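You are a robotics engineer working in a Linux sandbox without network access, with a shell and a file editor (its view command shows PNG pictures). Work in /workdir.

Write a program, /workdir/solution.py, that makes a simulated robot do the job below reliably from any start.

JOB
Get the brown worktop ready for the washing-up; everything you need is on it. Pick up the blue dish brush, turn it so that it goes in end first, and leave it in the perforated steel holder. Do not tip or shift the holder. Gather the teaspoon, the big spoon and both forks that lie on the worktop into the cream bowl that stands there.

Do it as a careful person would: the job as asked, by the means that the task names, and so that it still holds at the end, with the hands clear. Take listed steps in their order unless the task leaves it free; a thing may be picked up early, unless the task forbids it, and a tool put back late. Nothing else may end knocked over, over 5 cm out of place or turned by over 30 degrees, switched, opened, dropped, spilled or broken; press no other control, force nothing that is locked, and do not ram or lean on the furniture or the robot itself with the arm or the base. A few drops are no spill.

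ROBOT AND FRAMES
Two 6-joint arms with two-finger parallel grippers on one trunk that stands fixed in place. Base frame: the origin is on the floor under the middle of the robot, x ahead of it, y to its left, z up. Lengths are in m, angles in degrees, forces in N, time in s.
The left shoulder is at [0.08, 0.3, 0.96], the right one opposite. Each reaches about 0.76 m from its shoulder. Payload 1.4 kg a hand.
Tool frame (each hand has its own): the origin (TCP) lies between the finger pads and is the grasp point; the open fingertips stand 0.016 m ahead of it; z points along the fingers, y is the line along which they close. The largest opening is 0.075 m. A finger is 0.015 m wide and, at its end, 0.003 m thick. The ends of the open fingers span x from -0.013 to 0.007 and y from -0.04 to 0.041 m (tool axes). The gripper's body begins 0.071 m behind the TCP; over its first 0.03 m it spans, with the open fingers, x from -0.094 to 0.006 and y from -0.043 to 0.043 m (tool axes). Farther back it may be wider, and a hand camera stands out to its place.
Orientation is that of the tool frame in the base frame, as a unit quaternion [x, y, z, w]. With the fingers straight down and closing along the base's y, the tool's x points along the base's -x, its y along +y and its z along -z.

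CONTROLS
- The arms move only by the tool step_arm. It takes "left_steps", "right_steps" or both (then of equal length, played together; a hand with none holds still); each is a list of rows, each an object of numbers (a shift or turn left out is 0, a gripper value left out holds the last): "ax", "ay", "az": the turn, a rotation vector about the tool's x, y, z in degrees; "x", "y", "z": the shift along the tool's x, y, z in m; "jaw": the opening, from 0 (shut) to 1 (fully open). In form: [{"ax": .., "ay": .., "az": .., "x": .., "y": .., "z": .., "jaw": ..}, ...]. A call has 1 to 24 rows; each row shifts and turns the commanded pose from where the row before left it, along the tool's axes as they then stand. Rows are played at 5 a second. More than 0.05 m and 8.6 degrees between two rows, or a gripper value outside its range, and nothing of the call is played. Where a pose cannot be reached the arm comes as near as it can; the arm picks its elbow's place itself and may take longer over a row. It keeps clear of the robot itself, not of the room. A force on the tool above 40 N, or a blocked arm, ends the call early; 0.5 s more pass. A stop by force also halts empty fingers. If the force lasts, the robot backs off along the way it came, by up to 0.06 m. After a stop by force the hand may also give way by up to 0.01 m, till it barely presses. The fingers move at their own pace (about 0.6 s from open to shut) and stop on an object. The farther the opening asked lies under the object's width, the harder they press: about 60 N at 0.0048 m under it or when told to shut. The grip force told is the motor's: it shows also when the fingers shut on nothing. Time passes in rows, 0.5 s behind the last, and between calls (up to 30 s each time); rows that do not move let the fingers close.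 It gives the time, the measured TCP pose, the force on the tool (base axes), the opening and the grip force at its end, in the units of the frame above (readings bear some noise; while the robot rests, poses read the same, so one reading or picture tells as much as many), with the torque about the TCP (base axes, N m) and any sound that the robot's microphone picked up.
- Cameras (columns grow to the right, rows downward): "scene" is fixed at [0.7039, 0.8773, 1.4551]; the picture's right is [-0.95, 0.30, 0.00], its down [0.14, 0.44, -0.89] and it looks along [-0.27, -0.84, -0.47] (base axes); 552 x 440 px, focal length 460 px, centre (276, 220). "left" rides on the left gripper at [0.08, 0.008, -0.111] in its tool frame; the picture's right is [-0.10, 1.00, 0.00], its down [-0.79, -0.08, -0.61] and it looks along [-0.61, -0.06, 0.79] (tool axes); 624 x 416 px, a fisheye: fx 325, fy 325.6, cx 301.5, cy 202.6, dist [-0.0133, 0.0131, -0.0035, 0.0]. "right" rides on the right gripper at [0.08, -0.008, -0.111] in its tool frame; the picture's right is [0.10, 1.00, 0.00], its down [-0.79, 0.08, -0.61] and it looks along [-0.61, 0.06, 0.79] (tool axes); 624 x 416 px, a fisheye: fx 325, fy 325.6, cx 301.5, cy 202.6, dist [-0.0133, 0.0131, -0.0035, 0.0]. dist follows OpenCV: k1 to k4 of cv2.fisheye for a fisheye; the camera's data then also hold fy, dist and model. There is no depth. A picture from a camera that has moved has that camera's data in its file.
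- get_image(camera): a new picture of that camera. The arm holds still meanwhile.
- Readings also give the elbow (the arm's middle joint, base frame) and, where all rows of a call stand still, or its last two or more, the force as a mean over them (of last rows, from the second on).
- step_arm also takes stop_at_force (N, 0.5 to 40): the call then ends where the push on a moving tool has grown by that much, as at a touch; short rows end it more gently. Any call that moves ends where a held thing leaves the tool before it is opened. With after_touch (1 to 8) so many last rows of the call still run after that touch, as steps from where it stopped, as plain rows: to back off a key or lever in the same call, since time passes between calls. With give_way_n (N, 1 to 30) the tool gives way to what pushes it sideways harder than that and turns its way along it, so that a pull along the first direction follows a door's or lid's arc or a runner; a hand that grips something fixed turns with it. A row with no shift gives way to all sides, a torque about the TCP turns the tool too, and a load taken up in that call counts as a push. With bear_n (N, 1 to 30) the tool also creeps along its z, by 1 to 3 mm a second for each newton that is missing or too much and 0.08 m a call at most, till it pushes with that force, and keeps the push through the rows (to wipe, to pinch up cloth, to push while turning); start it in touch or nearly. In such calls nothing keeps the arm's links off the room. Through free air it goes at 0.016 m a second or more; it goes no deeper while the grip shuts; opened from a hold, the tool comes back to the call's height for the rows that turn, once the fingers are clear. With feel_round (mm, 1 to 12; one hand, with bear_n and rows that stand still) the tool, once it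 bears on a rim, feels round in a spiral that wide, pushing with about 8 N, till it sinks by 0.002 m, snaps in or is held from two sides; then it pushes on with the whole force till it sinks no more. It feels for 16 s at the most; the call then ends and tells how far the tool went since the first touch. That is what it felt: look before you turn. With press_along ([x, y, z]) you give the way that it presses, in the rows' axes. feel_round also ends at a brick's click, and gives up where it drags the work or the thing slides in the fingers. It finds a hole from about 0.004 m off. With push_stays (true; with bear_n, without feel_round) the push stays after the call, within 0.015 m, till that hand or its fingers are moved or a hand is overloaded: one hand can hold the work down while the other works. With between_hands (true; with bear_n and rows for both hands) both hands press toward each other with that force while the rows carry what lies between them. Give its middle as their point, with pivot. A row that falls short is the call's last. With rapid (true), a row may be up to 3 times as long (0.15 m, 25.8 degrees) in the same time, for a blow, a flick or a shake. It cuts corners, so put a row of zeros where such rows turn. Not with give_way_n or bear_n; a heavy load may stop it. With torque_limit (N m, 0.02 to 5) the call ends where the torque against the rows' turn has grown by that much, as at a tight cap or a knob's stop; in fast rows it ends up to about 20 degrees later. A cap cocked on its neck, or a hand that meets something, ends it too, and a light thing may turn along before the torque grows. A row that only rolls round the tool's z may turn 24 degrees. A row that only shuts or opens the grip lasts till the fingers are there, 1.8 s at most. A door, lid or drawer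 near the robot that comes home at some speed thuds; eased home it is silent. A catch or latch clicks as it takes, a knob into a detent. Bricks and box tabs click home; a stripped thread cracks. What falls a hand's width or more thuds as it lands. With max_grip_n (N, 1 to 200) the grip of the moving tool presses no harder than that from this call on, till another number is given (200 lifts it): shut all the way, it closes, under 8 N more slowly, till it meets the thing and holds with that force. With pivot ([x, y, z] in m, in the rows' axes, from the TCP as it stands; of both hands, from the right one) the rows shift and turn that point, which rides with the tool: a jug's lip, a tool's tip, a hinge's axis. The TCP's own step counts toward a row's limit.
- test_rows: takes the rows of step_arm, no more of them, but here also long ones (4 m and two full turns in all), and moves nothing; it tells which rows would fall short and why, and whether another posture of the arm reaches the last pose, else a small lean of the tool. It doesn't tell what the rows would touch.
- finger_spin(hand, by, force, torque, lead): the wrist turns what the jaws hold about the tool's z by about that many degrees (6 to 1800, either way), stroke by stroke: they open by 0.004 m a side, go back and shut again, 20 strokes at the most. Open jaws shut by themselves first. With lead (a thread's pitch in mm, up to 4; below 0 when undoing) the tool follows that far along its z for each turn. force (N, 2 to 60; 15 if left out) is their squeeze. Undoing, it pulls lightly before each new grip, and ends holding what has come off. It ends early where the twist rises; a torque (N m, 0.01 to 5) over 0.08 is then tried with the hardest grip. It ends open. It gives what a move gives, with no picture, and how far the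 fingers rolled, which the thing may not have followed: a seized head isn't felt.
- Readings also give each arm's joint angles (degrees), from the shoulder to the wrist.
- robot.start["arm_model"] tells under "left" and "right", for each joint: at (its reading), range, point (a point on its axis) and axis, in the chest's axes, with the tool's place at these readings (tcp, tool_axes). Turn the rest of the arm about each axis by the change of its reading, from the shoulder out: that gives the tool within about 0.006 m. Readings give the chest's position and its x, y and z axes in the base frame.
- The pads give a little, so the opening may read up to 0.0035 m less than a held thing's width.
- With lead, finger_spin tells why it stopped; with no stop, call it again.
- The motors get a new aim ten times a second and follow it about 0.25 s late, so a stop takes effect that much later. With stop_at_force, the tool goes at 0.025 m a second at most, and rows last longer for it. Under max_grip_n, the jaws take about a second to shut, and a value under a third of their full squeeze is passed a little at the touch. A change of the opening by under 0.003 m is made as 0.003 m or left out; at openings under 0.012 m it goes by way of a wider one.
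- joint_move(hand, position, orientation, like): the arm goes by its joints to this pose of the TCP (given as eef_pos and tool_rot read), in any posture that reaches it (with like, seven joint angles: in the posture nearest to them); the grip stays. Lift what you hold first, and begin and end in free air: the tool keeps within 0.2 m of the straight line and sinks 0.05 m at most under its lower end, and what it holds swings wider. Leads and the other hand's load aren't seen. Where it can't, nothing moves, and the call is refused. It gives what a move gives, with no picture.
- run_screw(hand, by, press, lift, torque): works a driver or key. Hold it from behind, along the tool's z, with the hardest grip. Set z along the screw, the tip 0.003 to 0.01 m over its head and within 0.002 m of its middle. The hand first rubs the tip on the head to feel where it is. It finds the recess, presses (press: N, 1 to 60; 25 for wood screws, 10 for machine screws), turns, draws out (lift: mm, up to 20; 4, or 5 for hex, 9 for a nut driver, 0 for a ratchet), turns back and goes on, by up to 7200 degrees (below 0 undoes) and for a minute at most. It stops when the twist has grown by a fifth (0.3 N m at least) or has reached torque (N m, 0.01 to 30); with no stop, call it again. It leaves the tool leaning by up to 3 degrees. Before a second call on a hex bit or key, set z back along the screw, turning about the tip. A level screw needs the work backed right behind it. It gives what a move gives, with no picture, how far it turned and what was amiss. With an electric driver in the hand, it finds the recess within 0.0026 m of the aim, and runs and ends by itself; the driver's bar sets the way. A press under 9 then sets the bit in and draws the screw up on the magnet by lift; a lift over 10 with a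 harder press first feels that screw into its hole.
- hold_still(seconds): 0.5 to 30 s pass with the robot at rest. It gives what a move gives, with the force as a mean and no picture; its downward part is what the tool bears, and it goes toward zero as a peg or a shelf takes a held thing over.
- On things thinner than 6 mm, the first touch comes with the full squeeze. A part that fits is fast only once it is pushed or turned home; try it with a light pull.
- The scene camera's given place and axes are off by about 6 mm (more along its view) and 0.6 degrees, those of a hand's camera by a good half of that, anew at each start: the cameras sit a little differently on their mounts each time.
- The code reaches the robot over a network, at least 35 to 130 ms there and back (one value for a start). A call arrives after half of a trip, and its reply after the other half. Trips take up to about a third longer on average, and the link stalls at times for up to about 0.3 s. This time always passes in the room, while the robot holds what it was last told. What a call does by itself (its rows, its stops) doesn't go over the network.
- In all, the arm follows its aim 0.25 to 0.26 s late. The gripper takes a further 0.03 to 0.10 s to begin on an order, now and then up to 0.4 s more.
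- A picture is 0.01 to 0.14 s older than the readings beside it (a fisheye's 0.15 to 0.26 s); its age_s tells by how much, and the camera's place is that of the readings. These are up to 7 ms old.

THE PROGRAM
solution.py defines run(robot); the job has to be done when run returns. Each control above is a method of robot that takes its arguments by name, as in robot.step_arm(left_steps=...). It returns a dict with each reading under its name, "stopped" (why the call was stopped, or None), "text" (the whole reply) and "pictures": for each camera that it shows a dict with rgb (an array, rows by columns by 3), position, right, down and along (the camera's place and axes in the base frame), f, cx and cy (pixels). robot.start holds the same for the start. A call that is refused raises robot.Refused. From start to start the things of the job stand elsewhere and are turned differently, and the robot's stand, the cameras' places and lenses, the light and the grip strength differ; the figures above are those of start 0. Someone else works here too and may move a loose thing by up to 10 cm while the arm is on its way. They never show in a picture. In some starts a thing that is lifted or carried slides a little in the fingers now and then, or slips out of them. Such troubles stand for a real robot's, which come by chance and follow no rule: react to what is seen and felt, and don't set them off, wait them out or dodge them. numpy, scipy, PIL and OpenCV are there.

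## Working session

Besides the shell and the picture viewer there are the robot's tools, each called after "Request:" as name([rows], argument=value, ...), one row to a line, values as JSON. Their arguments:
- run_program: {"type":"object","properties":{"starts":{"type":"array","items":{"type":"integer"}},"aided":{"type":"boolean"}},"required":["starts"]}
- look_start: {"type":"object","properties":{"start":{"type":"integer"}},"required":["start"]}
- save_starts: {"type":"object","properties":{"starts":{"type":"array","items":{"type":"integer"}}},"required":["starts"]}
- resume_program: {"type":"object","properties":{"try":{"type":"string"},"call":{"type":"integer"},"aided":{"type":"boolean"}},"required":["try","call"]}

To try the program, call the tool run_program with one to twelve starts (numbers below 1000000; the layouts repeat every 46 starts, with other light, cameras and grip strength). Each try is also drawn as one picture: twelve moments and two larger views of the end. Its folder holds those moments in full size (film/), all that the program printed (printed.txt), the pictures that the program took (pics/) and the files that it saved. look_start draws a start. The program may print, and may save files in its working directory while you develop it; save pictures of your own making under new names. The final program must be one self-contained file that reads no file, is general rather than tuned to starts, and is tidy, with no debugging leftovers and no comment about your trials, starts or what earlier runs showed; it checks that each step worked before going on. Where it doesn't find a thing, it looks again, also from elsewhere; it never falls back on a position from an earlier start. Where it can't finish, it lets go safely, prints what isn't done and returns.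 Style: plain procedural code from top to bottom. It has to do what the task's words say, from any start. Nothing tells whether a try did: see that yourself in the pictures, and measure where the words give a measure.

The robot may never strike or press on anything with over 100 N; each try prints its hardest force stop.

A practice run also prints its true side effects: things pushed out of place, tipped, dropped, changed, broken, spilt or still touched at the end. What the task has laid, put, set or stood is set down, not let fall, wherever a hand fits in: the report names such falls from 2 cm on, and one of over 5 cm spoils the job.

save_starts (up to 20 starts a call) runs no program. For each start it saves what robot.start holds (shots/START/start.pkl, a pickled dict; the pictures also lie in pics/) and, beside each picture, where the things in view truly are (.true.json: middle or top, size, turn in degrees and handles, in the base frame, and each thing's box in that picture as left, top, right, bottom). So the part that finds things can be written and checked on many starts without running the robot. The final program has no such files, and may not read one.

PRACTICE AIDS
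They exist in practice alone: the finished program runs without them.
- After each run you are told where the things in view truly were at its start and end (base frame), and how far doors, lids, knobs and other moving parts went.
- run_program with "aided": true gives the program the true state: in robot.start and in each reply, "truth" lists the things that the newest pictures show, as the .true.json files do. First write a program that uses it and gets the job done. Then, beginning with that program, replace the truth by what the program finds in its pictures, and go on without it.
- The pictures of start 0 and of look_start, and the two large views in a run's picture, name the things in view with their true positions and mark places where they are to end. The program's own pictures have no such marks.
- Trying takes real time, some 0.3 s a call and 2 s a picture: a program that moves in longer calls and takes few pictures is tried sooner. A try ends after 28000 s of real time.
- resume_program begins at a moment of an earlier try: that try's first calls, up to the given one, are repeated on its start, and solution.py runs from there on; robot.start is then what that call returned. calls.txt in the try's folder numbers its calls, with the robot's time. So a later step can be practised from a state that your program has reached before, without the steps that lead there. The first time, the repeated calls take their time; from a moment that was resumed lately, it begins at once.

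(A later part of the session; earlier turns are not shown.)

```bash
cd /workdir && cat src/a_arm.py src/b_cam.py
```

```text
"""Stand the dish brush in the steel holder, then gather the cutlery into the bowl.

The arms read their own pose some degrees off, so the program first looks round with both hand
cameras and works out those errors from the pictures. It then finds the things by fitting their
outlines to the pictures, and looks again before every grasp and every release.
"""
from itertools import combinations, product
from types import SimpleNamespace

import cv2
import numpy as np
from scipy.spatial.transform import Rotation


class Setback(Exception):
    """A step didn't work out."""


# ---------------------------------------------------------------- the arms

SHOULDER_Y = {"left": 0.3, "right": -0.3}
UPPER_ARM, FOREARM, FOREARM_RISE = 0.264, np.hypot(0.245, 0.06), np.arctan2(0.06, 0.245)
WRIST_LINK = 0.074
WRIST_TO_TCP = np.array([0.044, 0.0, 0.1663])
# The elbow is kept well short of straight, where the arm is hard to steer.
JOINT_LOW = np.radians([-100, -88, 32, -88, -88, -118])
JOINT_HIGH = np.radians([100, 118, 175, 88, 88, 118])
HOME = np.radians([0, 26.6, 93.2, 60, 0, 0])
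FINGERS_DOWN = np.diag([-1.0, 1.0, -1.0])
FULL_GAP = 0.075
UP = np.array([0.0, 0.0, 1.0])

# An arm's errors: joint offsets (6), sag of four joints, shift of the arm (3),
# turn (3) and shift (3) of the camera on its mount.
ERROR_USUAL = np.r_[np.zeros(6), np.radians([0.7, 0.5, 0.55, -1.0]), np.zeros(9)]
ERROR_SPREAD = np.r_[0.005, 0.015, 0.015, 0.04, 0.04, 0.06, [0.006] * 4, [0.005] * 3, [0.006] * 3, [0.003] * 3]


def turn(axis, angle):
    """Rotation matrices about the x, y or z axis."""
    i = "xyz".index(axis)
    j, k = (i + 1) % 3, (i + 2) % 3
    R = np.zeros(np.shape(angle) + (3, 3))
    R[..., i, i] = 1
    R[..., j, j] = R[..., k, k] = np.cos(angle)
    R[..., k, j] = np.sin(angle)
    R[..., j, k] = -np.sin(angle)
    return R


def rotation(vector):
    vector = np.asarray(vector, float)
    return Rotation.from_rotvec(vector.reshape(-1, 3)).as_matrix().reshape(vector.shape + (3,))


def apply(R, v):
    return (R @ np.asarray(v)[..., None])[..., 0]


def unit(v):
    return v / (np.linalg.norm(v, axis=-1, keepdims=True) + 1e-12)


def forward(hand, q):
    """Tool pose for the joint angles q."""
    fore = q[..., 1] + q[..., 2] - np.pi / 2 - FOREARM_RISE
    pitch = q[..., 1] + q[..., 2] + q[..., 3] - np.pi
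    out = 0.02 + UPPER_ARM * np.sin(q[..., 1]) + FOREARM * np.cos(fore) - WRIST_LINK * np.sin(pitch)
    rise = UPPER_ARM * np.cos(q[..., 1]) - FOREARM * np.sin(fore) - WRIST_LINK * np.cos(pitch)
    wrist = np.stack([0.06 + out * np.cos(q[..., 0]), SHOULDER_Y[hand] + out * np.sin(q[..., 0]), 0.96 + rise], -1)
    R = turn("z", q[..., 0]) @ turn("y", pitch) @ turn("x", q[..., 4]) @ FINGERS_DOWN @ turn("z", q[..., 5])
    return wrist + R @ WRIST_TO_TCP, R


def inverse(hand, p, R):
    """Joint angles for a tool pose. Out of reach, the elbow angle falls below its limit."""
    wrist = p - R @ WRIST_TO_TCP - [0.06, SHOULDER_Y[hand], 0.96]
    swing = np.arctan2(wrist[..., 1], wrist[..., 0])
    M = turn("z", -swing) @ R
    pitch = np.arctan2(-M[..., 0, 2], -M[..., 2, 2])
    out = np.hypot(wrist[..., 0], wrist[..., 1]) - 0.02 + WRIST_LINK * np.sin(pitch)
    rise = wrist[..., 2] + WRIST_LINK * np.cos(pitch)
    cosine = (out ** 2 + rise ** 2 - UPPER_ARM ** 2 - FOREARM ** 2) / (2 * UPPER_ARM * FOREARM)
    bend = np.arccos(np.clip(cosine, -1, 1))
    shoulder = np.arctan2(out, rise) - np.arctan2(FOREARM * np.sin(bend), UPPER_ARM + FOREARM * np.cos(bend))
    elbow = bend + FOREARM_RISE - 3 * np.maximum(cosine - 1, 0)
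    return np.stack([swing, shoulder, elbow, pitch + np.pi - shoulder - elbow,
                     np.arcsin(np.clip(M[..., 1, 2], -1, 1)), np.arctan2(M[..., 1, 0], M[..., 1, 1])], -1)


def within_limits(q):
    """The nearest joint angles within the limits; an arm that is too stretched is drawn in."""
    short = np.maximum(JOINT_LOW[2] - q[..., 2:3], 0)
    bend = np.minimum(short, JOINT_LOW[2] - FOREARM_RISE)
    return np.clip(q + short * [0, 0, 1, -1, 0, 0] + bend * [0, -0.5, 0, 0.5, 0, 0], JOINT_LOW, JOINT_HIGH)


def joint_error(q, error):
    """By how much the joints truly stand off their readings q."""
    fore = q[..., 1] + q[..., 2] - np.pi / 2 - FOREARM_RISE
    pitch = q[..., 1] + q[..., 2] + q[..., 3] - np.pi
    wrist = -np.sin(pitch) * (0.5 + 0.5 * np.cos(q[..., 4]))
    elbow = 0.4 * wrist + 0.7 * np.cos(fore)
    load = np.stack([0 * fore, 0.5 * elbow + 0.7 * np.sin(q[..., 1]), elbow, wrist,
                     np.cos(pitch) * np.sin(q[..., 4]), 0 * fore], -1)
    return error[:6] + load * np.r_[0, error[6:10], 0]


def arm_shift(hand, error):
    return error[10:13] + forward(hand, HOME)[0] - forward(hand, HOME + error[:6])[0]


def true_pose(hand, q, error):
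    """Where the tool truly is when the joints read q."""
    p, R = forward(hand, q + joint_error(q, error))
    return p + arm_shift(hand, error), R


def joints_for(hand, p, R, error):
    """What the joints have to read for the tool to be truly at this pose."""
    q = inverse(hand, p - arm_shift(hand, error), R)
    return q - joint_error(q - error[:6], error)


# ---------------------------------------------------------------- pictures and the arms' errors

TABLE_Z = 0.848


def pixels(view, local):
    """Where points given in the camera's axes show in its fisheye picture."""
    off_axis = np.hypot(local[..., 0], local[..., 1]) + 1e-9
    angle = np.arctan2(off_axis, local[..., 2])
    scale = angle * np.polyval(np.float32(view.lens), angle * angle) / off_axis
    return local[..., :2] * scale[..., None] * np.float32(view.focus) + np.float32(view.centre)


def sight_lines(view, uv):
    """The directions, in the camera's axes, in which these pixels look."""
    flat = (uv - view.centre) / view.focus
    angle = bent = np.linalg.norm(flat, axis=1)
    for _ in range(5):
        angle = bent / np.polyval(view.lens, angle * angle)
    return np.c_[unit(flat) * np.sin(angle)[:, None], np.cos(angle)]


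def project(view, points):
    return pixels(view, np.float32((points - view.place) @ view.axes))


def cues_at(view, points):
    """A view's cues at a table of points in the room; NaN where they don't show."""
    return cv2.remap(view.cues, project(view, points), None, cv2.INTER_LINEAR, borderValue=(np.nan,) * 4)


def make_view(hand, picture, reading, errors):
    p = np.array(reading[hand + "_eef_pos"])
    R = Rotation.from_quat(reading[hand + "_tool_rot"]).as_matrix()
    view = SimpleNamespace(
        hand=hand, q=inverse(hand, p, R), rgb=picture["rgb"],
        mount_axes=R.T @ np.transpose([picture["right"], picture["down"], picture["along"]]),
        mount_place=R.T @ (picture["position"] - p), lens=np.r_[picture["dist"][::-1], 1],
        focus=np.array([picture["f"], picture["fy"]]), centre=np.array([picture["cx"], picture["cy"]]))
    view.open = outside_gripper(view, reading[hand + "_finger_gap"])
    view.cues = colour_cues(view)
    (view.axes,), (view.place,) = camera_poses([view], errors)
    return view


def outside_gripper(view, gap):
    """The pixels that show the room, not the camera's own gripper or the lens's dark corners."""
    finger = np.array([[8, -2, 19], [8, 6, 19], [7, 27, -45], [7, 24, -70], [7, -3, -70], [-94, -3, -50]]) / 1000
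    finger[:, 1] += gap / 2
    body = np.array([[8, -50, -62], [8, 0, -64], [8, 50, -62], [20, 40, -110], [20, -40, -110]]) / 1000
    mask = np.zeros(view.rgb.shape[:2], np.uint8)
    cv2.circle(mask, np.int32(view.centre), int(1.04 * view.focus[0]), 1, -1)
    for part in finger, finger * [1, -1, 1], body:
        cv2.fillConvexPoly(mask, cv2.convexHull(np.int32(pixels(view, (part - view.mount_place) @ view.mount_axes))), 0)
    return mask > 0


def colour_cues(view):
    """Three layers in which the things stand out: what isn't the worktop's brown, what is blue, and what is light."""
    red, green, blue = cv2.split(cv2.GaussianBlur(np.float32(view.rgb), (0, 0), 0.7))
    brown = view.open & (red > 1.2 * green + 2) & (red > 1.1 * blue) & (blue > 0.7 * green)
    usual = np.median(green[brown] / red[brown]) if brown.sum() > 500 else 0.65
    cues = np.dstack([np.clip((green - usual * red) / (red + 20), -0.05, 0.35) / 0.12,
                      np.clip((blue - np.maximum(green, red)) / (blue + 20), -0.05, 0.3) / 0.15,
                      np.log(green + 10) / 0.4])
    return np.float32(np.where(view.open[..., None], cues, np.nan))


def camera_poses(views, errors):
    axes, places = np.zeros((len(views), 3, 3)), np.zeros((len(views), 3))
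    for hand, error in errors.items():
        own = [i for i, view in enumerate(views) if view.hand == hand]
        if own:
            p, R = true_pose(hand, np.array([views[i].q for i in own]), error)
            axes[own] = R @ rotation(error[13:16]) @ [views[i].mount_axes for i in own]
            places[own] = p + apply(R, np.array([views[i].mount_place for i in own]) + error[16:19])
    return axes, places


def skew(a, b, base):
    """The angle by which the sight lines a and b of two cameras, base apart, miss each other."""
    across_a, across_b = np.cross(unit(base), a), np.cross(unit(base), b)
    return (across_a * b).sum(-1) / np.sqrt((across_a ** 2).sum(-1) + (across_b ** 2).sum(-1) + 1e-6)


def marked_spots(view):
    """The sight lines to a view's distinct spots, and what each of them looks like."""
    grey = cv2.cvtColor(np.uint8(255 * (view.rgb / 255) ** 0.6), cv2.COLOR_RGB2GRAY)
    spots, looks = cv2.SIFT_create(1500, contrastThreshold=0.015).detectAndCompute(grey, np.uint8(view.open))
    looks = looks if len(spots) else np.zeros((0, 128), np.float32)
    return sight_lines(view, np.reshape([spot.pt for spot in spots], (-1, 2))), np.sqrt(looks / (looks.sum(1, keepdims=True) + 1e-9))


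def shared_spots(views):
    """The spots that two views have in common, each as the views' numbers and their sight lines."""
    shared = []
    for (i, (lines_i, looks_i)), (j, (lines_j, looks_j)) in combinations(enumerate(map(marked_spots, views)), 2):
        base = views[j].place - views[i].place
        if min(len(lines_i), len(lines_j)) < 10 or np.linalg.norm(base) < 0.03:
            continue
        alike = looks_i @ looks_j.T
        best = alike.argmax(1)
        second, first = np.partition(alike, -2, axis=1)[:, -2:].T
        sure = (1 - first < 0.64 * (1 - second)) & (alike.argmax(0)[best] == np.arange(len(best)))
        a, b = lines_i[sure], lines_j[best[sure]]
        fits = np.abs(skew(a @ views[i].axes.T, b @ views[j].axes.T, base)) < 0.15
        if fits.sum() >= 10:
            shared += [(i, j, *pair) for pair in zip(a[fits], b[fits])][:60]
    return shared


def calibrate(views):
    """Find the arms' errors that make the sight lines to the shared spots meet, and meet at the
    worktop's height for those on the worktop. The views are put into their true places."""
    shared = shared_spots(views)
    if len(shared) < 100:
        raise Setback("the pictures show too little to go by")
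    first, second, spot_a, spot_b = map(np.array, zip(*shared))
    usual, spread = np.tile(ERROR_USUAL, 2), np.tile(ERROR_SPREAD, 2)

    def misses(x):
        axes, places = camera_poses(views, dict(zip(SHOULDER_Y, x.reshape(2, -1))))
        a, b = apply(axes[first], spot_a), apply(axes[second], spot_b)
        base, normal = places[second] - places[first], np.cross(a, b)
        spots = places[first] + a * ((np.cross(base, b) * normal).sum(1) / (normal ** 2).sum(1))[:, None]
        return skew(a, b, base), spots, np.linalg.norm(normal, axis=1)

    x = usual
    for tolerance in 0.05, 0.03, 0.02, 0.01, 0.01, 0.005, 0.005, 0.003, 0.003, 0.002, 0.002, 0.002:
        miss, spots, parallax = misses(x)
        on_top = ((np.abs(miss) < 0.003) & (parallax > 0.2) & (tolerance < 0.004)
                  & (np.abs(spots - [0.56, 0.1, TABLE_Z]) < [0.22, 0.6, 0.02]).all(1))

        def residuals(x):
            miss, spots, _ = misses(x)
            return np.r_[miss, (spots[on_top, 2] - TABLE_Z) * 0.5] / tolerance

        r = residuals(x)
        J = np.transpose([(residuals(x + d) - r) / 1e-4 for d in np.diag(spread) * 1e-4])
        weighted = J.T / (1 + r ** 2) ** 2
        x = x - spread * np.linalg.solve(weighted @ J + np.eye(len(x)), weighted @ r + (x - usual) / spread)
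    errors = dict(zip(SHOULDER_Y, x.reshape(2, -1)))
    for view, axes, place in zip(views, *camera_poses(views, errors)):
        view.axes, view.place = axes, place
    return errors
```

```bash
cd /workdir && cat src/c_see.py
```

```text
# ---------------------------------------------------------------- the things' shapes
# A thing's x runs along it towards its head (upwards for what stands). Its outline is made of pairs of
# points, one just inside and one just outside, each as (along, raised, sideways, towards the camera).

BOWL_RADIUS, BOWL_HEIGHT = 0.086, 0.062
HOLDER_RADIUS, HOLDER_HEIGHT = 0.059, 0.148
STANDING = turn("y", -np.pi / 2)
NOT_BROWN, BLUE, LIGHT = np.eye(3, dtype=np.float32)
# The cues for things that aren't seen against the worktop.
ANY_STEEL, ANY_BLUE = [NOT_BROWN, BLUE, -0.7 * LIGHT], [BLUE, 0.5 * BLUE - 0.4 * LIGHT]


def long_shape(along, half_width, raised, cues, roundness, scale=0.001):
    """The shape of a long thing from its profile in mm."""
    along, half_width, raised = np.array([along, half_width, raised]) * scale
    s = np.linspace(along[0] + 0.005, along[-1] - 0.005, 30)
    w, z = np.interp(s, along, half_width), np.interp(s, along, raised)
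    sides = [np.c_[s, z, np.maximum(w - 0.002, 0), 0 * s], np.c_[s, z, w + 0.003, 0 * s]]
    ends = [[[along[i] + way * step, raised[i], share * w[i], 0]
             for i, way in ((0, -1), (-1, 1)) for share in (0.1, 0.3, 0.6)] for step in (-0.004, 0.004)]
    half = np.concatenate([sides, ends], 1)
    return SimpleNamespace(outline=np.stack([half, half * [1, 1, -1, 1]], 1), cues=cues, roundness=roundness,
                           stands=False, along=along, half_width=half_width, raised=raised)


def standing_shape(radius, height, cues, rim=(), walls=(), foot=()):
    """The shape of a round standing thing, with the angles and heights at which its edges show."""
    points = [(height, a) for a in rim] + [(height * share, 82) for share in walls] + [(0.002, a) for a in foot]
    z, angle = np.transpose(points) * [[1], [np.pi / 180]]
    half = np.array([np.c_[z, 0 * z, r * np.sin(angle), r * np.cos(angle)] for r in (radius - 0.003, radius + 0.004)])
    return SimpleNamespace(outline=np.stack([half, half * [1, 1, -1, 1]], 1), cues=cues, roundness=1.0,
                           stands=True, radius=radius, height=height)


SPOON = ([-94.5, -90, -50, 0, 30, 38, 50, 64, 80, 90, 94.5], [2, 5.5, 5, 4, 3, 10, 17, 19.5, 16, 10, 2],
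         [-7, -7, -3, 3, 7, 7, 6, 6, 6, 6, 6], [NOT_BROWN], 0.2)
SHAPES = {
    "fork": long_shape([-97.5, -92, -50, 0, 15, 25, 38, 55, 75, 97.5], [2, 5.5, 5, 3, 3.5, 7, 12, 12.5, 12, 11.5],
                       [-9, -9, -6, 0, 1, -1, -6, -9, -3, 9], [NOT_BROWN], 0.2),
    "big spoon": long_shape(*SPOON),
    "teaspoon": long_shape(*SPOON, scale=0.00074),
    "brush": long_shape([-125, -118, -110, -60, -10, 30, 70, 82, 92, 102, 115, 123], [3, 10, 12, 13, 11, 9, 9, 11, 18, 21, 16, 5],
                        [-13, -13, -12, -7, 2, 10, 14, 13, 11, 10, 10, 10], [BLUE], 0.7),
    "bowl": standing_shape(BOWL_RADIUS, BOWL_HEIGHT, [NOT_BROWN, LIGHT], rim=range(5, 180, 10)),
    "holder": standing_shape(HOLDER_RADIUS, HOLDER_HEIGHT, [NOT_BROWN, LIGHT, -0.5 * LIGHT],
                             range(45, 180, 12), np.linspace(0.1, 0.9, 9), range(10, 80, 20)),
    "salt shaker": standing_shape(0.021, 0.088, [LIGHT], walls=np.linspace(0.1, 0.7, 6), foot=range(10, 80, 20)),
}
LYING_HEIGHT = {"fork": 0.011, "big spoon": 0.009, "teaspoon": 0.007, "brush": 0.02}


def spine(name, along):
    """Points of a long thing's middle line, in its own axes."""
    shape = SHAPES[name]
    return np.stack([along, 0 * along, np.interp(along, shape.along, shape.raised)], -1)


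def thing_balls(name, p, R):
    """A long thing as a row of balls, with one more for bristles or the hollow of a spoon."""
    shape = SHAPES[name]
    along = np.linspace(shape.along[0] + 0.004, shape.along[-1] - 0.004, 16)
    points, radii = spine(name, along), np.interp(along, shape.along, shape.half_width)
    if name == "brush":
        points, radii = np.vstack([points, [0.102, 0, 0.002]]), np.r_[0.6 * radii, 0.022]
    elif name == "fork":
        radii = 0.3 * radii
    else:
        points, radii = np.vstack([points, shape.along[-1] * np.array([0.68, 0, 0])]), np.r_[0.3 * radii, 0.095 * shape.along[-1]]
    return p[..., None, :] + points @ np.swapaxes(R, -1, -2), radii


def ring(middle, radius, count=8):
    return middle + turn("z", np.linspace(0, 2 * np.pi, count, endpoint=False)) @ [radius, 0, 0]


def convex_parts(thing):
    """Sets of points whose hulls together cover a thing."""
    shape = SHAPES[thing.name]
    if shape.stands:
        foot = shape.radius * (0.6 if thing.name == "bowl" else 1)
        return [np.vstack([ring(thing.p, foot, 24), ring(thing.p + shape.height * UP, shape.radius, 24)])]
    section = np.array([[0, 1, 0], [0, -1, 0], [0, 0, shape.roundness], [0, 0, -shape.roundness]])
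    sections = spine(thing.name, shape.along)[:, None] + shape.half_width[:, None, None] * section
    return [thing.p + np.vstack(pair) @ thing.R.T for pair in zip(sections, sections[1:])]


def at_rest(name, roll):
    """The height and axes of a long thing that lies along x on the worktop, rolled by this angle."""
    if roll == 0:
        return TABLE_Z + LYING_HEIGHT[name], np.eye(3)
    R = turn("y", np.linspace(-0.2, 0.2, 81)) @ turn("x", roll)
    centres, radii = thing_balls(name, np.zeros(3), R)
    heights = (radii - centres[..., 2]).max(1)
    return TABLE_Z + heights.min(), R[heights.argmin()]


def upright_brush(holder, spin, lean, end):
    """Poses of the brush, head up, for a spin about itself, a lean in x and y, and a place of its
    handle's end counted from the middle of the holder's foot."""
    tail, neck = spine("brush", np.array([-0.125, 0.06]))
    R = rotation(np.c_[-lean[:, 1], lean[:, 0], 0 * spin]) @ turn("z", spin) @ Rotation.align_vectors([UP], [neck - tail])[0].as_matrix()
    return holder.p + end - R @ tail, R


def leaning_brush(holder, heading):
    """Poses of the brush at rest in the holder, leaning on the rim in these directions, bristles down."""
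    return holder.p + turn("z", heading) @ [0.028, 0, 0.1], turn("z", heading) @ turn("y", np.radians(-47))


def heading_of(R):
    return np.arctan2(R[1, 0], R[0, 0])


def corner(a, b):
    """The signed distance from the quarter plane in which a and b are both negative."""
    return np.hypot(np.maximum(a, 0), np.maximum(b, 0)) + np.minimum(np.maximum(a, b), 0)


def distance_to(thing, points, hollow=False):
    """How far points are from a thing. Bowl and holder count as filled unless hollow is set."""
    shape = SHAPES[thing.name]
    if not shape.stands:
        local = (points - thing.p) @ thing.R
        along = np.clip(local[..., 0], shape.along[0], shape.along[-1])
        width, raised = np.interp(along, shape.along, shape.half_width), np.interp(along, shape.along, shape.raised)
        if thing.name == "brush":
            raised, width = raised - 0.008 * (along > 0.075), width + 0.006 * (along > 0.075)
            return np.sqrt((local[..., 0] - along) ** 2 + local[..., 1] ** 2 + (local[..., 2] - raised) ** 2) - width
        return corner(np.hypot(local[..., 0] - along, local[..., 1]) - width, np.abs(local[..., 2] - raised) - 0.002)
    out, z = np.hypot(points[..., 0] - thing.p[0], points[..., 1] - thing.p[1]), points[..., 2] - TABLE_Z
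    solid = corner(out - shape.radius, z - shape.height)
    if not hollow:
        return solid
    if thing.name == "bowl":
        inside = np.minimum(0.091 - np.hypot(out, np.minimum(z, BOWL_HEIGHT) - 0.099), z - 0.015)
    else:
        inside = np.minimum(HOLDER_RADIUS - 0.003 - out, z - 0.004)
    return np.where((inside > 0) & (z > shape.height), np.hypot(inside, solid), np.maximum(solid, inside))


def overlap(a, b):
    """Whether two finds claim the same place."""
    if SHAPES[a.name].stands and SHAPES[b.name].stands:
        return np.linalg.norm(a.p - b.p) < SHAPES[a.name].radius + SHAPES[b.name].radius - 0.01
    if SHAPES[a.name].stands:
        a, b = b, a
    return np.mean(distance_to(b, thing_balls(a.name, a.p, a.R)[0]) < 0.008) > 0.4


# ---------------------------------------------------------------- fitting shapes to pictures

DICE = np.random.default_rng(0)


def optimise(score, middle, spread, rounds=10, count=150):
    """Maximise score, which rates many rows of parameters at once, by sampling round the best so far."""
    best = middle = np.array(middle, float)
    scatter = np.diag(spread)
    for _ in range(rounds):
        rows = np.vstack([best, middle + DICE.standard_normal((count, len(scatter))) @ scatter])
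        rating = score(rows)
        elite = rows[np.argsort(-rating)[:max(count // 8, 12)]]
        scatter = np.vstack([(elite - middle) / np.sqrt(len(elite)), 0.02 * np.diag(spread)])
        best, middle = elite[0], elite.mean(0)
    return best, rating.max()


def outline_points(shape, view, p, R):
    section = np.array([0, 1, shape.roundness])
    across = apply(np.swapaxes(R, -1, -2), np.cross(R[..., 0], view.place - p))
    sideways = apply(R, section * unit(section * across))
    basis = np.stack(np.broadcast_arrays(R[..., 0], R[..., 2], sideways, np.cross(sideways, R[..., 0])), -2)
    return p[:, None] + shape.outline.reshape(-1, 4) @ basis


def outline_fit(name, views, p, R, cues=None):
    """For each pose: how well the pictures show the thing's outline there (up to 1), and the share of it in sight."""
    shape, fit, seen, weights = SHAPES[name], 0, 0, 0
    for view in views:
        values = cues_at(view, outline_points(shape, view, p, R)).reshape(len(p), 2, 2, -1, 3)
        contrast = np.tanh(np.max([(values[:, 0] - values[:, 1]) @ cue for cue in cues or shape.cues], 0))
        if not shape.stands:
            contrast = 0.75 * contrast.min(1, keepdims=True) + 0.25 * contrast.max(1, keepdims=True)
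        weight = 1 / np.maximum(np.linalg.norm(view.place - p, axis=1), 0.2) ** 3
        fit = fit + weight * np.nan_to_num(contrast).mean((1, 2))
        seen = seen + weight * np.isfinite(contrast).mean((1, 2))
        weights = weights + weight
    return 1.1 * fit / (seen + 0.1 * weights), seen / weights


def fit_thing(name, views, p, R, spread, frame=None, cues=None, penalty=None, count=150):
    """Fit a thing near the pose p, R. spread tells how far it may be shifted along, and turned about, the
    axes of a frame; unless one is given, that is level, with its x along the thing."""
    origin, axes = frame or (p, turn("z", heading_of(R)))

    def poses(rows):
        turned = rotation(rows[:, 3:] @ axes.T)
        return origin + turned @ (p - origin) + rows[:, :3] @ axes.T, turned @ R

    def score(rows):
        unlikely = 0.002 * ((rows / (np.array(spread) + 1e-9)) ** 2).sum(1) + (penalty(*poses(rows)) if penalty else 0)
        return outline_fit(name, views, *poses(rows), cues)[0] - unlikely

    rows, fit = optimise(score, np.zeros(6), spread, 2 + 2 * np.count_nonzero(spread), count)
    found_p, found_R = poses(rows[None])
    seen = outline_fit(name, views, found_p, found_R)[1][0]
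    return SimpleNamespace(name=name, p=found_p[0], R=found_R[0], fit=fit * min(seen / 0.25, 1), seen=seen)


def unhidden(views, things, target=None):
    """The views without what these things hide: of the worktop, or of a target point."""
    result = []
    for view in views:
        cues, depth = view.cues.copy(), np.inf if target is None else np.linalg.norm(view.place - target)
        for part in (part for thing in things if np.linalg.norm(view.place - thing.p) < depth for part in convex_parts(thing)):
            if (unit(part - view.place) @ view.axes[:, 2]).min() > -0.2:
                cv2.fillConvexPoly(cues, cv2.convexHull(np.int32(project(view, part))), (np.nan,) * 3)
        result.append(SimpleNamespace(**{**vars(view), "cues": cues}))
    return result


def table_grid(low, high, step, z):
    x, y = np.meshgrid(np.arange(low[0], high[0], step), np.arange(low[1], high[1], step), indexing="ij")
    return np.stack([x, y, np.full_like(x, z)], -1)


def peaks(rating, count, apart):
    """The indices of the highest values that lie at least so many cells apart."""
    rating, found = rating.copy(), []
    for _ in range(count):
        i, j = np.unravel_index(rating.argmax(), rating.shape)
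        found.append((i, j))
        rating[max(i - apart, 0):i + apart + 1, max(j - apart, 0):j + apart + 1] = -np.inf
    return found


def find_standing(name, views, low, high):
    """Places that look like a standing thing, the likeliest first."""
    grid = table_grid(low, high, 0.006, TABLE_Z)
    rating = np.array([outline_fit(name, views, row, STANDING)[0] for row in grid])
    return [[SimpleNamespace(name=name, p=grid[at], R=STANDING)] for at in peaks(rating, 12, 5)]


def top_map(views, cue, grid):
    """A cue as seen from above, merged from the views, with all but narrow bright shapes taken out."""
    total, weights = 0, 1e-6
    for view in views:
        values = cues_at(view, grid) @ cue
        weight = np.isfinite(values) * (view.place[2] - grid[..., 2]) ** 2 / np.linalg.norm(view.place - grid, axis=-1) ** 5
        total, weights = total + weight * np.nan_to_num(values), weights + weight
    merged = cv2.GaussianBlur(np.float32(total / weights), (0, 0), 0.7)
    return np.tanh(cv2.morphologyEx(merged, cv2.MORPH_TOPHAT, cv2.getStructuringElement(cv2.MORPH_ELLIPSE, (23, 23))))


def find_lying(name, views, low, high, rests):
    """Places that look like a long thing, the likeliest first, each with the ways in which it may lie there."""
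    shape, step, border = SHAPES[name], 0.002, 70
    grid = table_grid(low - step * border, high + step * border, step, rests[0][0])
    above = top_map(views, shape.cues[0], grid)
    x, y = np.mgrid[-border:border + 1, -border:border + 1] * step
    yaws, ratings = np.radians(np.arange(0, 360, 4)), []
    for yaw in yaws:
        s, side = x * np.cos(yaw) + y * np.sin(yaw), np.abs(y * np.cos(yaw) - x * np.sin(yaw))
        side, past = side - np.interp(s, shape.along, shape.half_width), np.abs(s) - shape.along[-1]
        parts = (side < 0) & (past < 0), (np.abs(side - 0.005) < 0.003) & (past < 0), (side < 0.003) & (np.abs(past - 0.01) < 0.005)
        pattern = sum(weight * part / part.sum() for weight, part in zip((1, -0.7, -0.3), parts))
        ratings.append(cv2.matchTemplate(above, np.float32(pattern), cv2.TM_CCORR))
    places = []
    for i, j in peaks(np.max(ratings, 0), 24, 15):
        yaw = yaws[np.argmax([rating[i, j] for rating in ratings])]
        places.append([SimpleNamespace(name=name, p=np.r_[grid[i + border, j + border, :2], z], R=turn("z", yaw + flip) @ R)
                       for z, R in rests for flip in (0, np.pi)])
    return sorted(places, key=lambda ways: -outline_fit(name, views, *map(np.array, zip(*[(way.p, way.R) for way in ways])))[0].max())


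def fit_on_worktop(thing, views):
    """Fit a thing near its pose. Its height is left free only if there are views from several sides."""
    rise, rolled = 0.002 if len(views) > 2 else 0.0005, thing.R[2, 2] < 0.9
    if SHAPES[thing.name].stands:
        return fit_thing(thing.name, views, thing.p, thing.R, [0.005, 0.005, 0, 0, 0, 0])
    return fit_thing(thing.name, views, thing.p, thing.R, [0.005, 0.004, rise * (1 + rolled), 0.1 * rolled, 10 * rise, 0.035])


def find(name, views, low, high, others, count, rests=None):
    """The poses on the worktop, between two corners and beside the other things, that look most like
    this thing, the best first. rests are the ways in which it may lie, if not the right way up."""
    if SHAPES[name].stands:
        places = find_standing(name, views, low, high)
    else:
        places = find_lying(name, views, low, high, rests or [at_rest(name, 0)])
    found = []
    for ways in places:
        if len(found) < count and not any(overlap(ways[0], other) for other in others + found):
            found.append(max((fit_on_worktop(way, views) for way in ways), key=lambda thing: thing.fit + 0.02 * thing.R[2, 2]))
    return sorted((thing for thing in found if not any(overlap(thing, other) for other in others)), key=lambda thing: -thing.fit)


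def fit_brush_in_holder(holder, views):
    """The pose, leaning in the holder with its head up, in which the brush fits the views best."""
    p, R = leaning_brush(holder, np.radians(np.arange(0, 360, 4)))
    rating = outline_fit("brush", views, p, R, ANY_BLUE)[0]
    fits = [fit_thing("brush", views, p[i], R[i], [0.004, 0.004, 0.004, 0.1, 0.05, 0.05], cues=ANY_BLUE)
            for i in np.argsort(-rating)[:4]]
    return max(fits, key=lambda thing: thing.fit)


def fit_piece_in_bowl(name, bowl, views, heading=None):
    """The pose in the bowl in which a piece fits the views best; near a heading if one is given."""
    turned = DICE.uniform(-np.pi, np.pi, 6000) if heading is None else DICE.normal(heading, 0.2, 6000)
    along, across = DICE.uniform([-0.045, -0.035], [0.045, 0.035], (6000, 2)).T
    R = turn("z", turned) @ turn("y", -8 * along + DICE.normal(0, 0.04, 6000))
    p = bowl.p + apply(turn("z", turned), np.c_[along, across, 0 * along + BOWL_HEIGHT + 0.02])
    for _ in range(6):
        centres, radii = thing_balls(name, p, R)
        p[:, 2] -= (distance_to(bowl, centres, True) - radii).min(1)

    def penalty(p, R):
        centres, radii = thing_balls(name, p, R)
        off_bowl = np.abs((distance_to(bowl, centres, True) - radii).min(1))
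        return 10 * np.maximum(off_bowl - 0.008, 0) + 3 * np.maximum(p[:, 2] - TABLE_Z - 0.045, 0)

    rating = outline_fit(name, views, p, R, ANY_STEEL)[0] - penalty(p, R)
    fits = [fit_thing(name, views, p[i], R[i], [0.004, 0.003, 0.003, 0.15, 0.04, 0.03], cues=ANY_STEEL, penalty=penalty)
            for i in np.argsort(-rating)[:5]]
    return max(fits, key=lambda thing: thing.fit)
```

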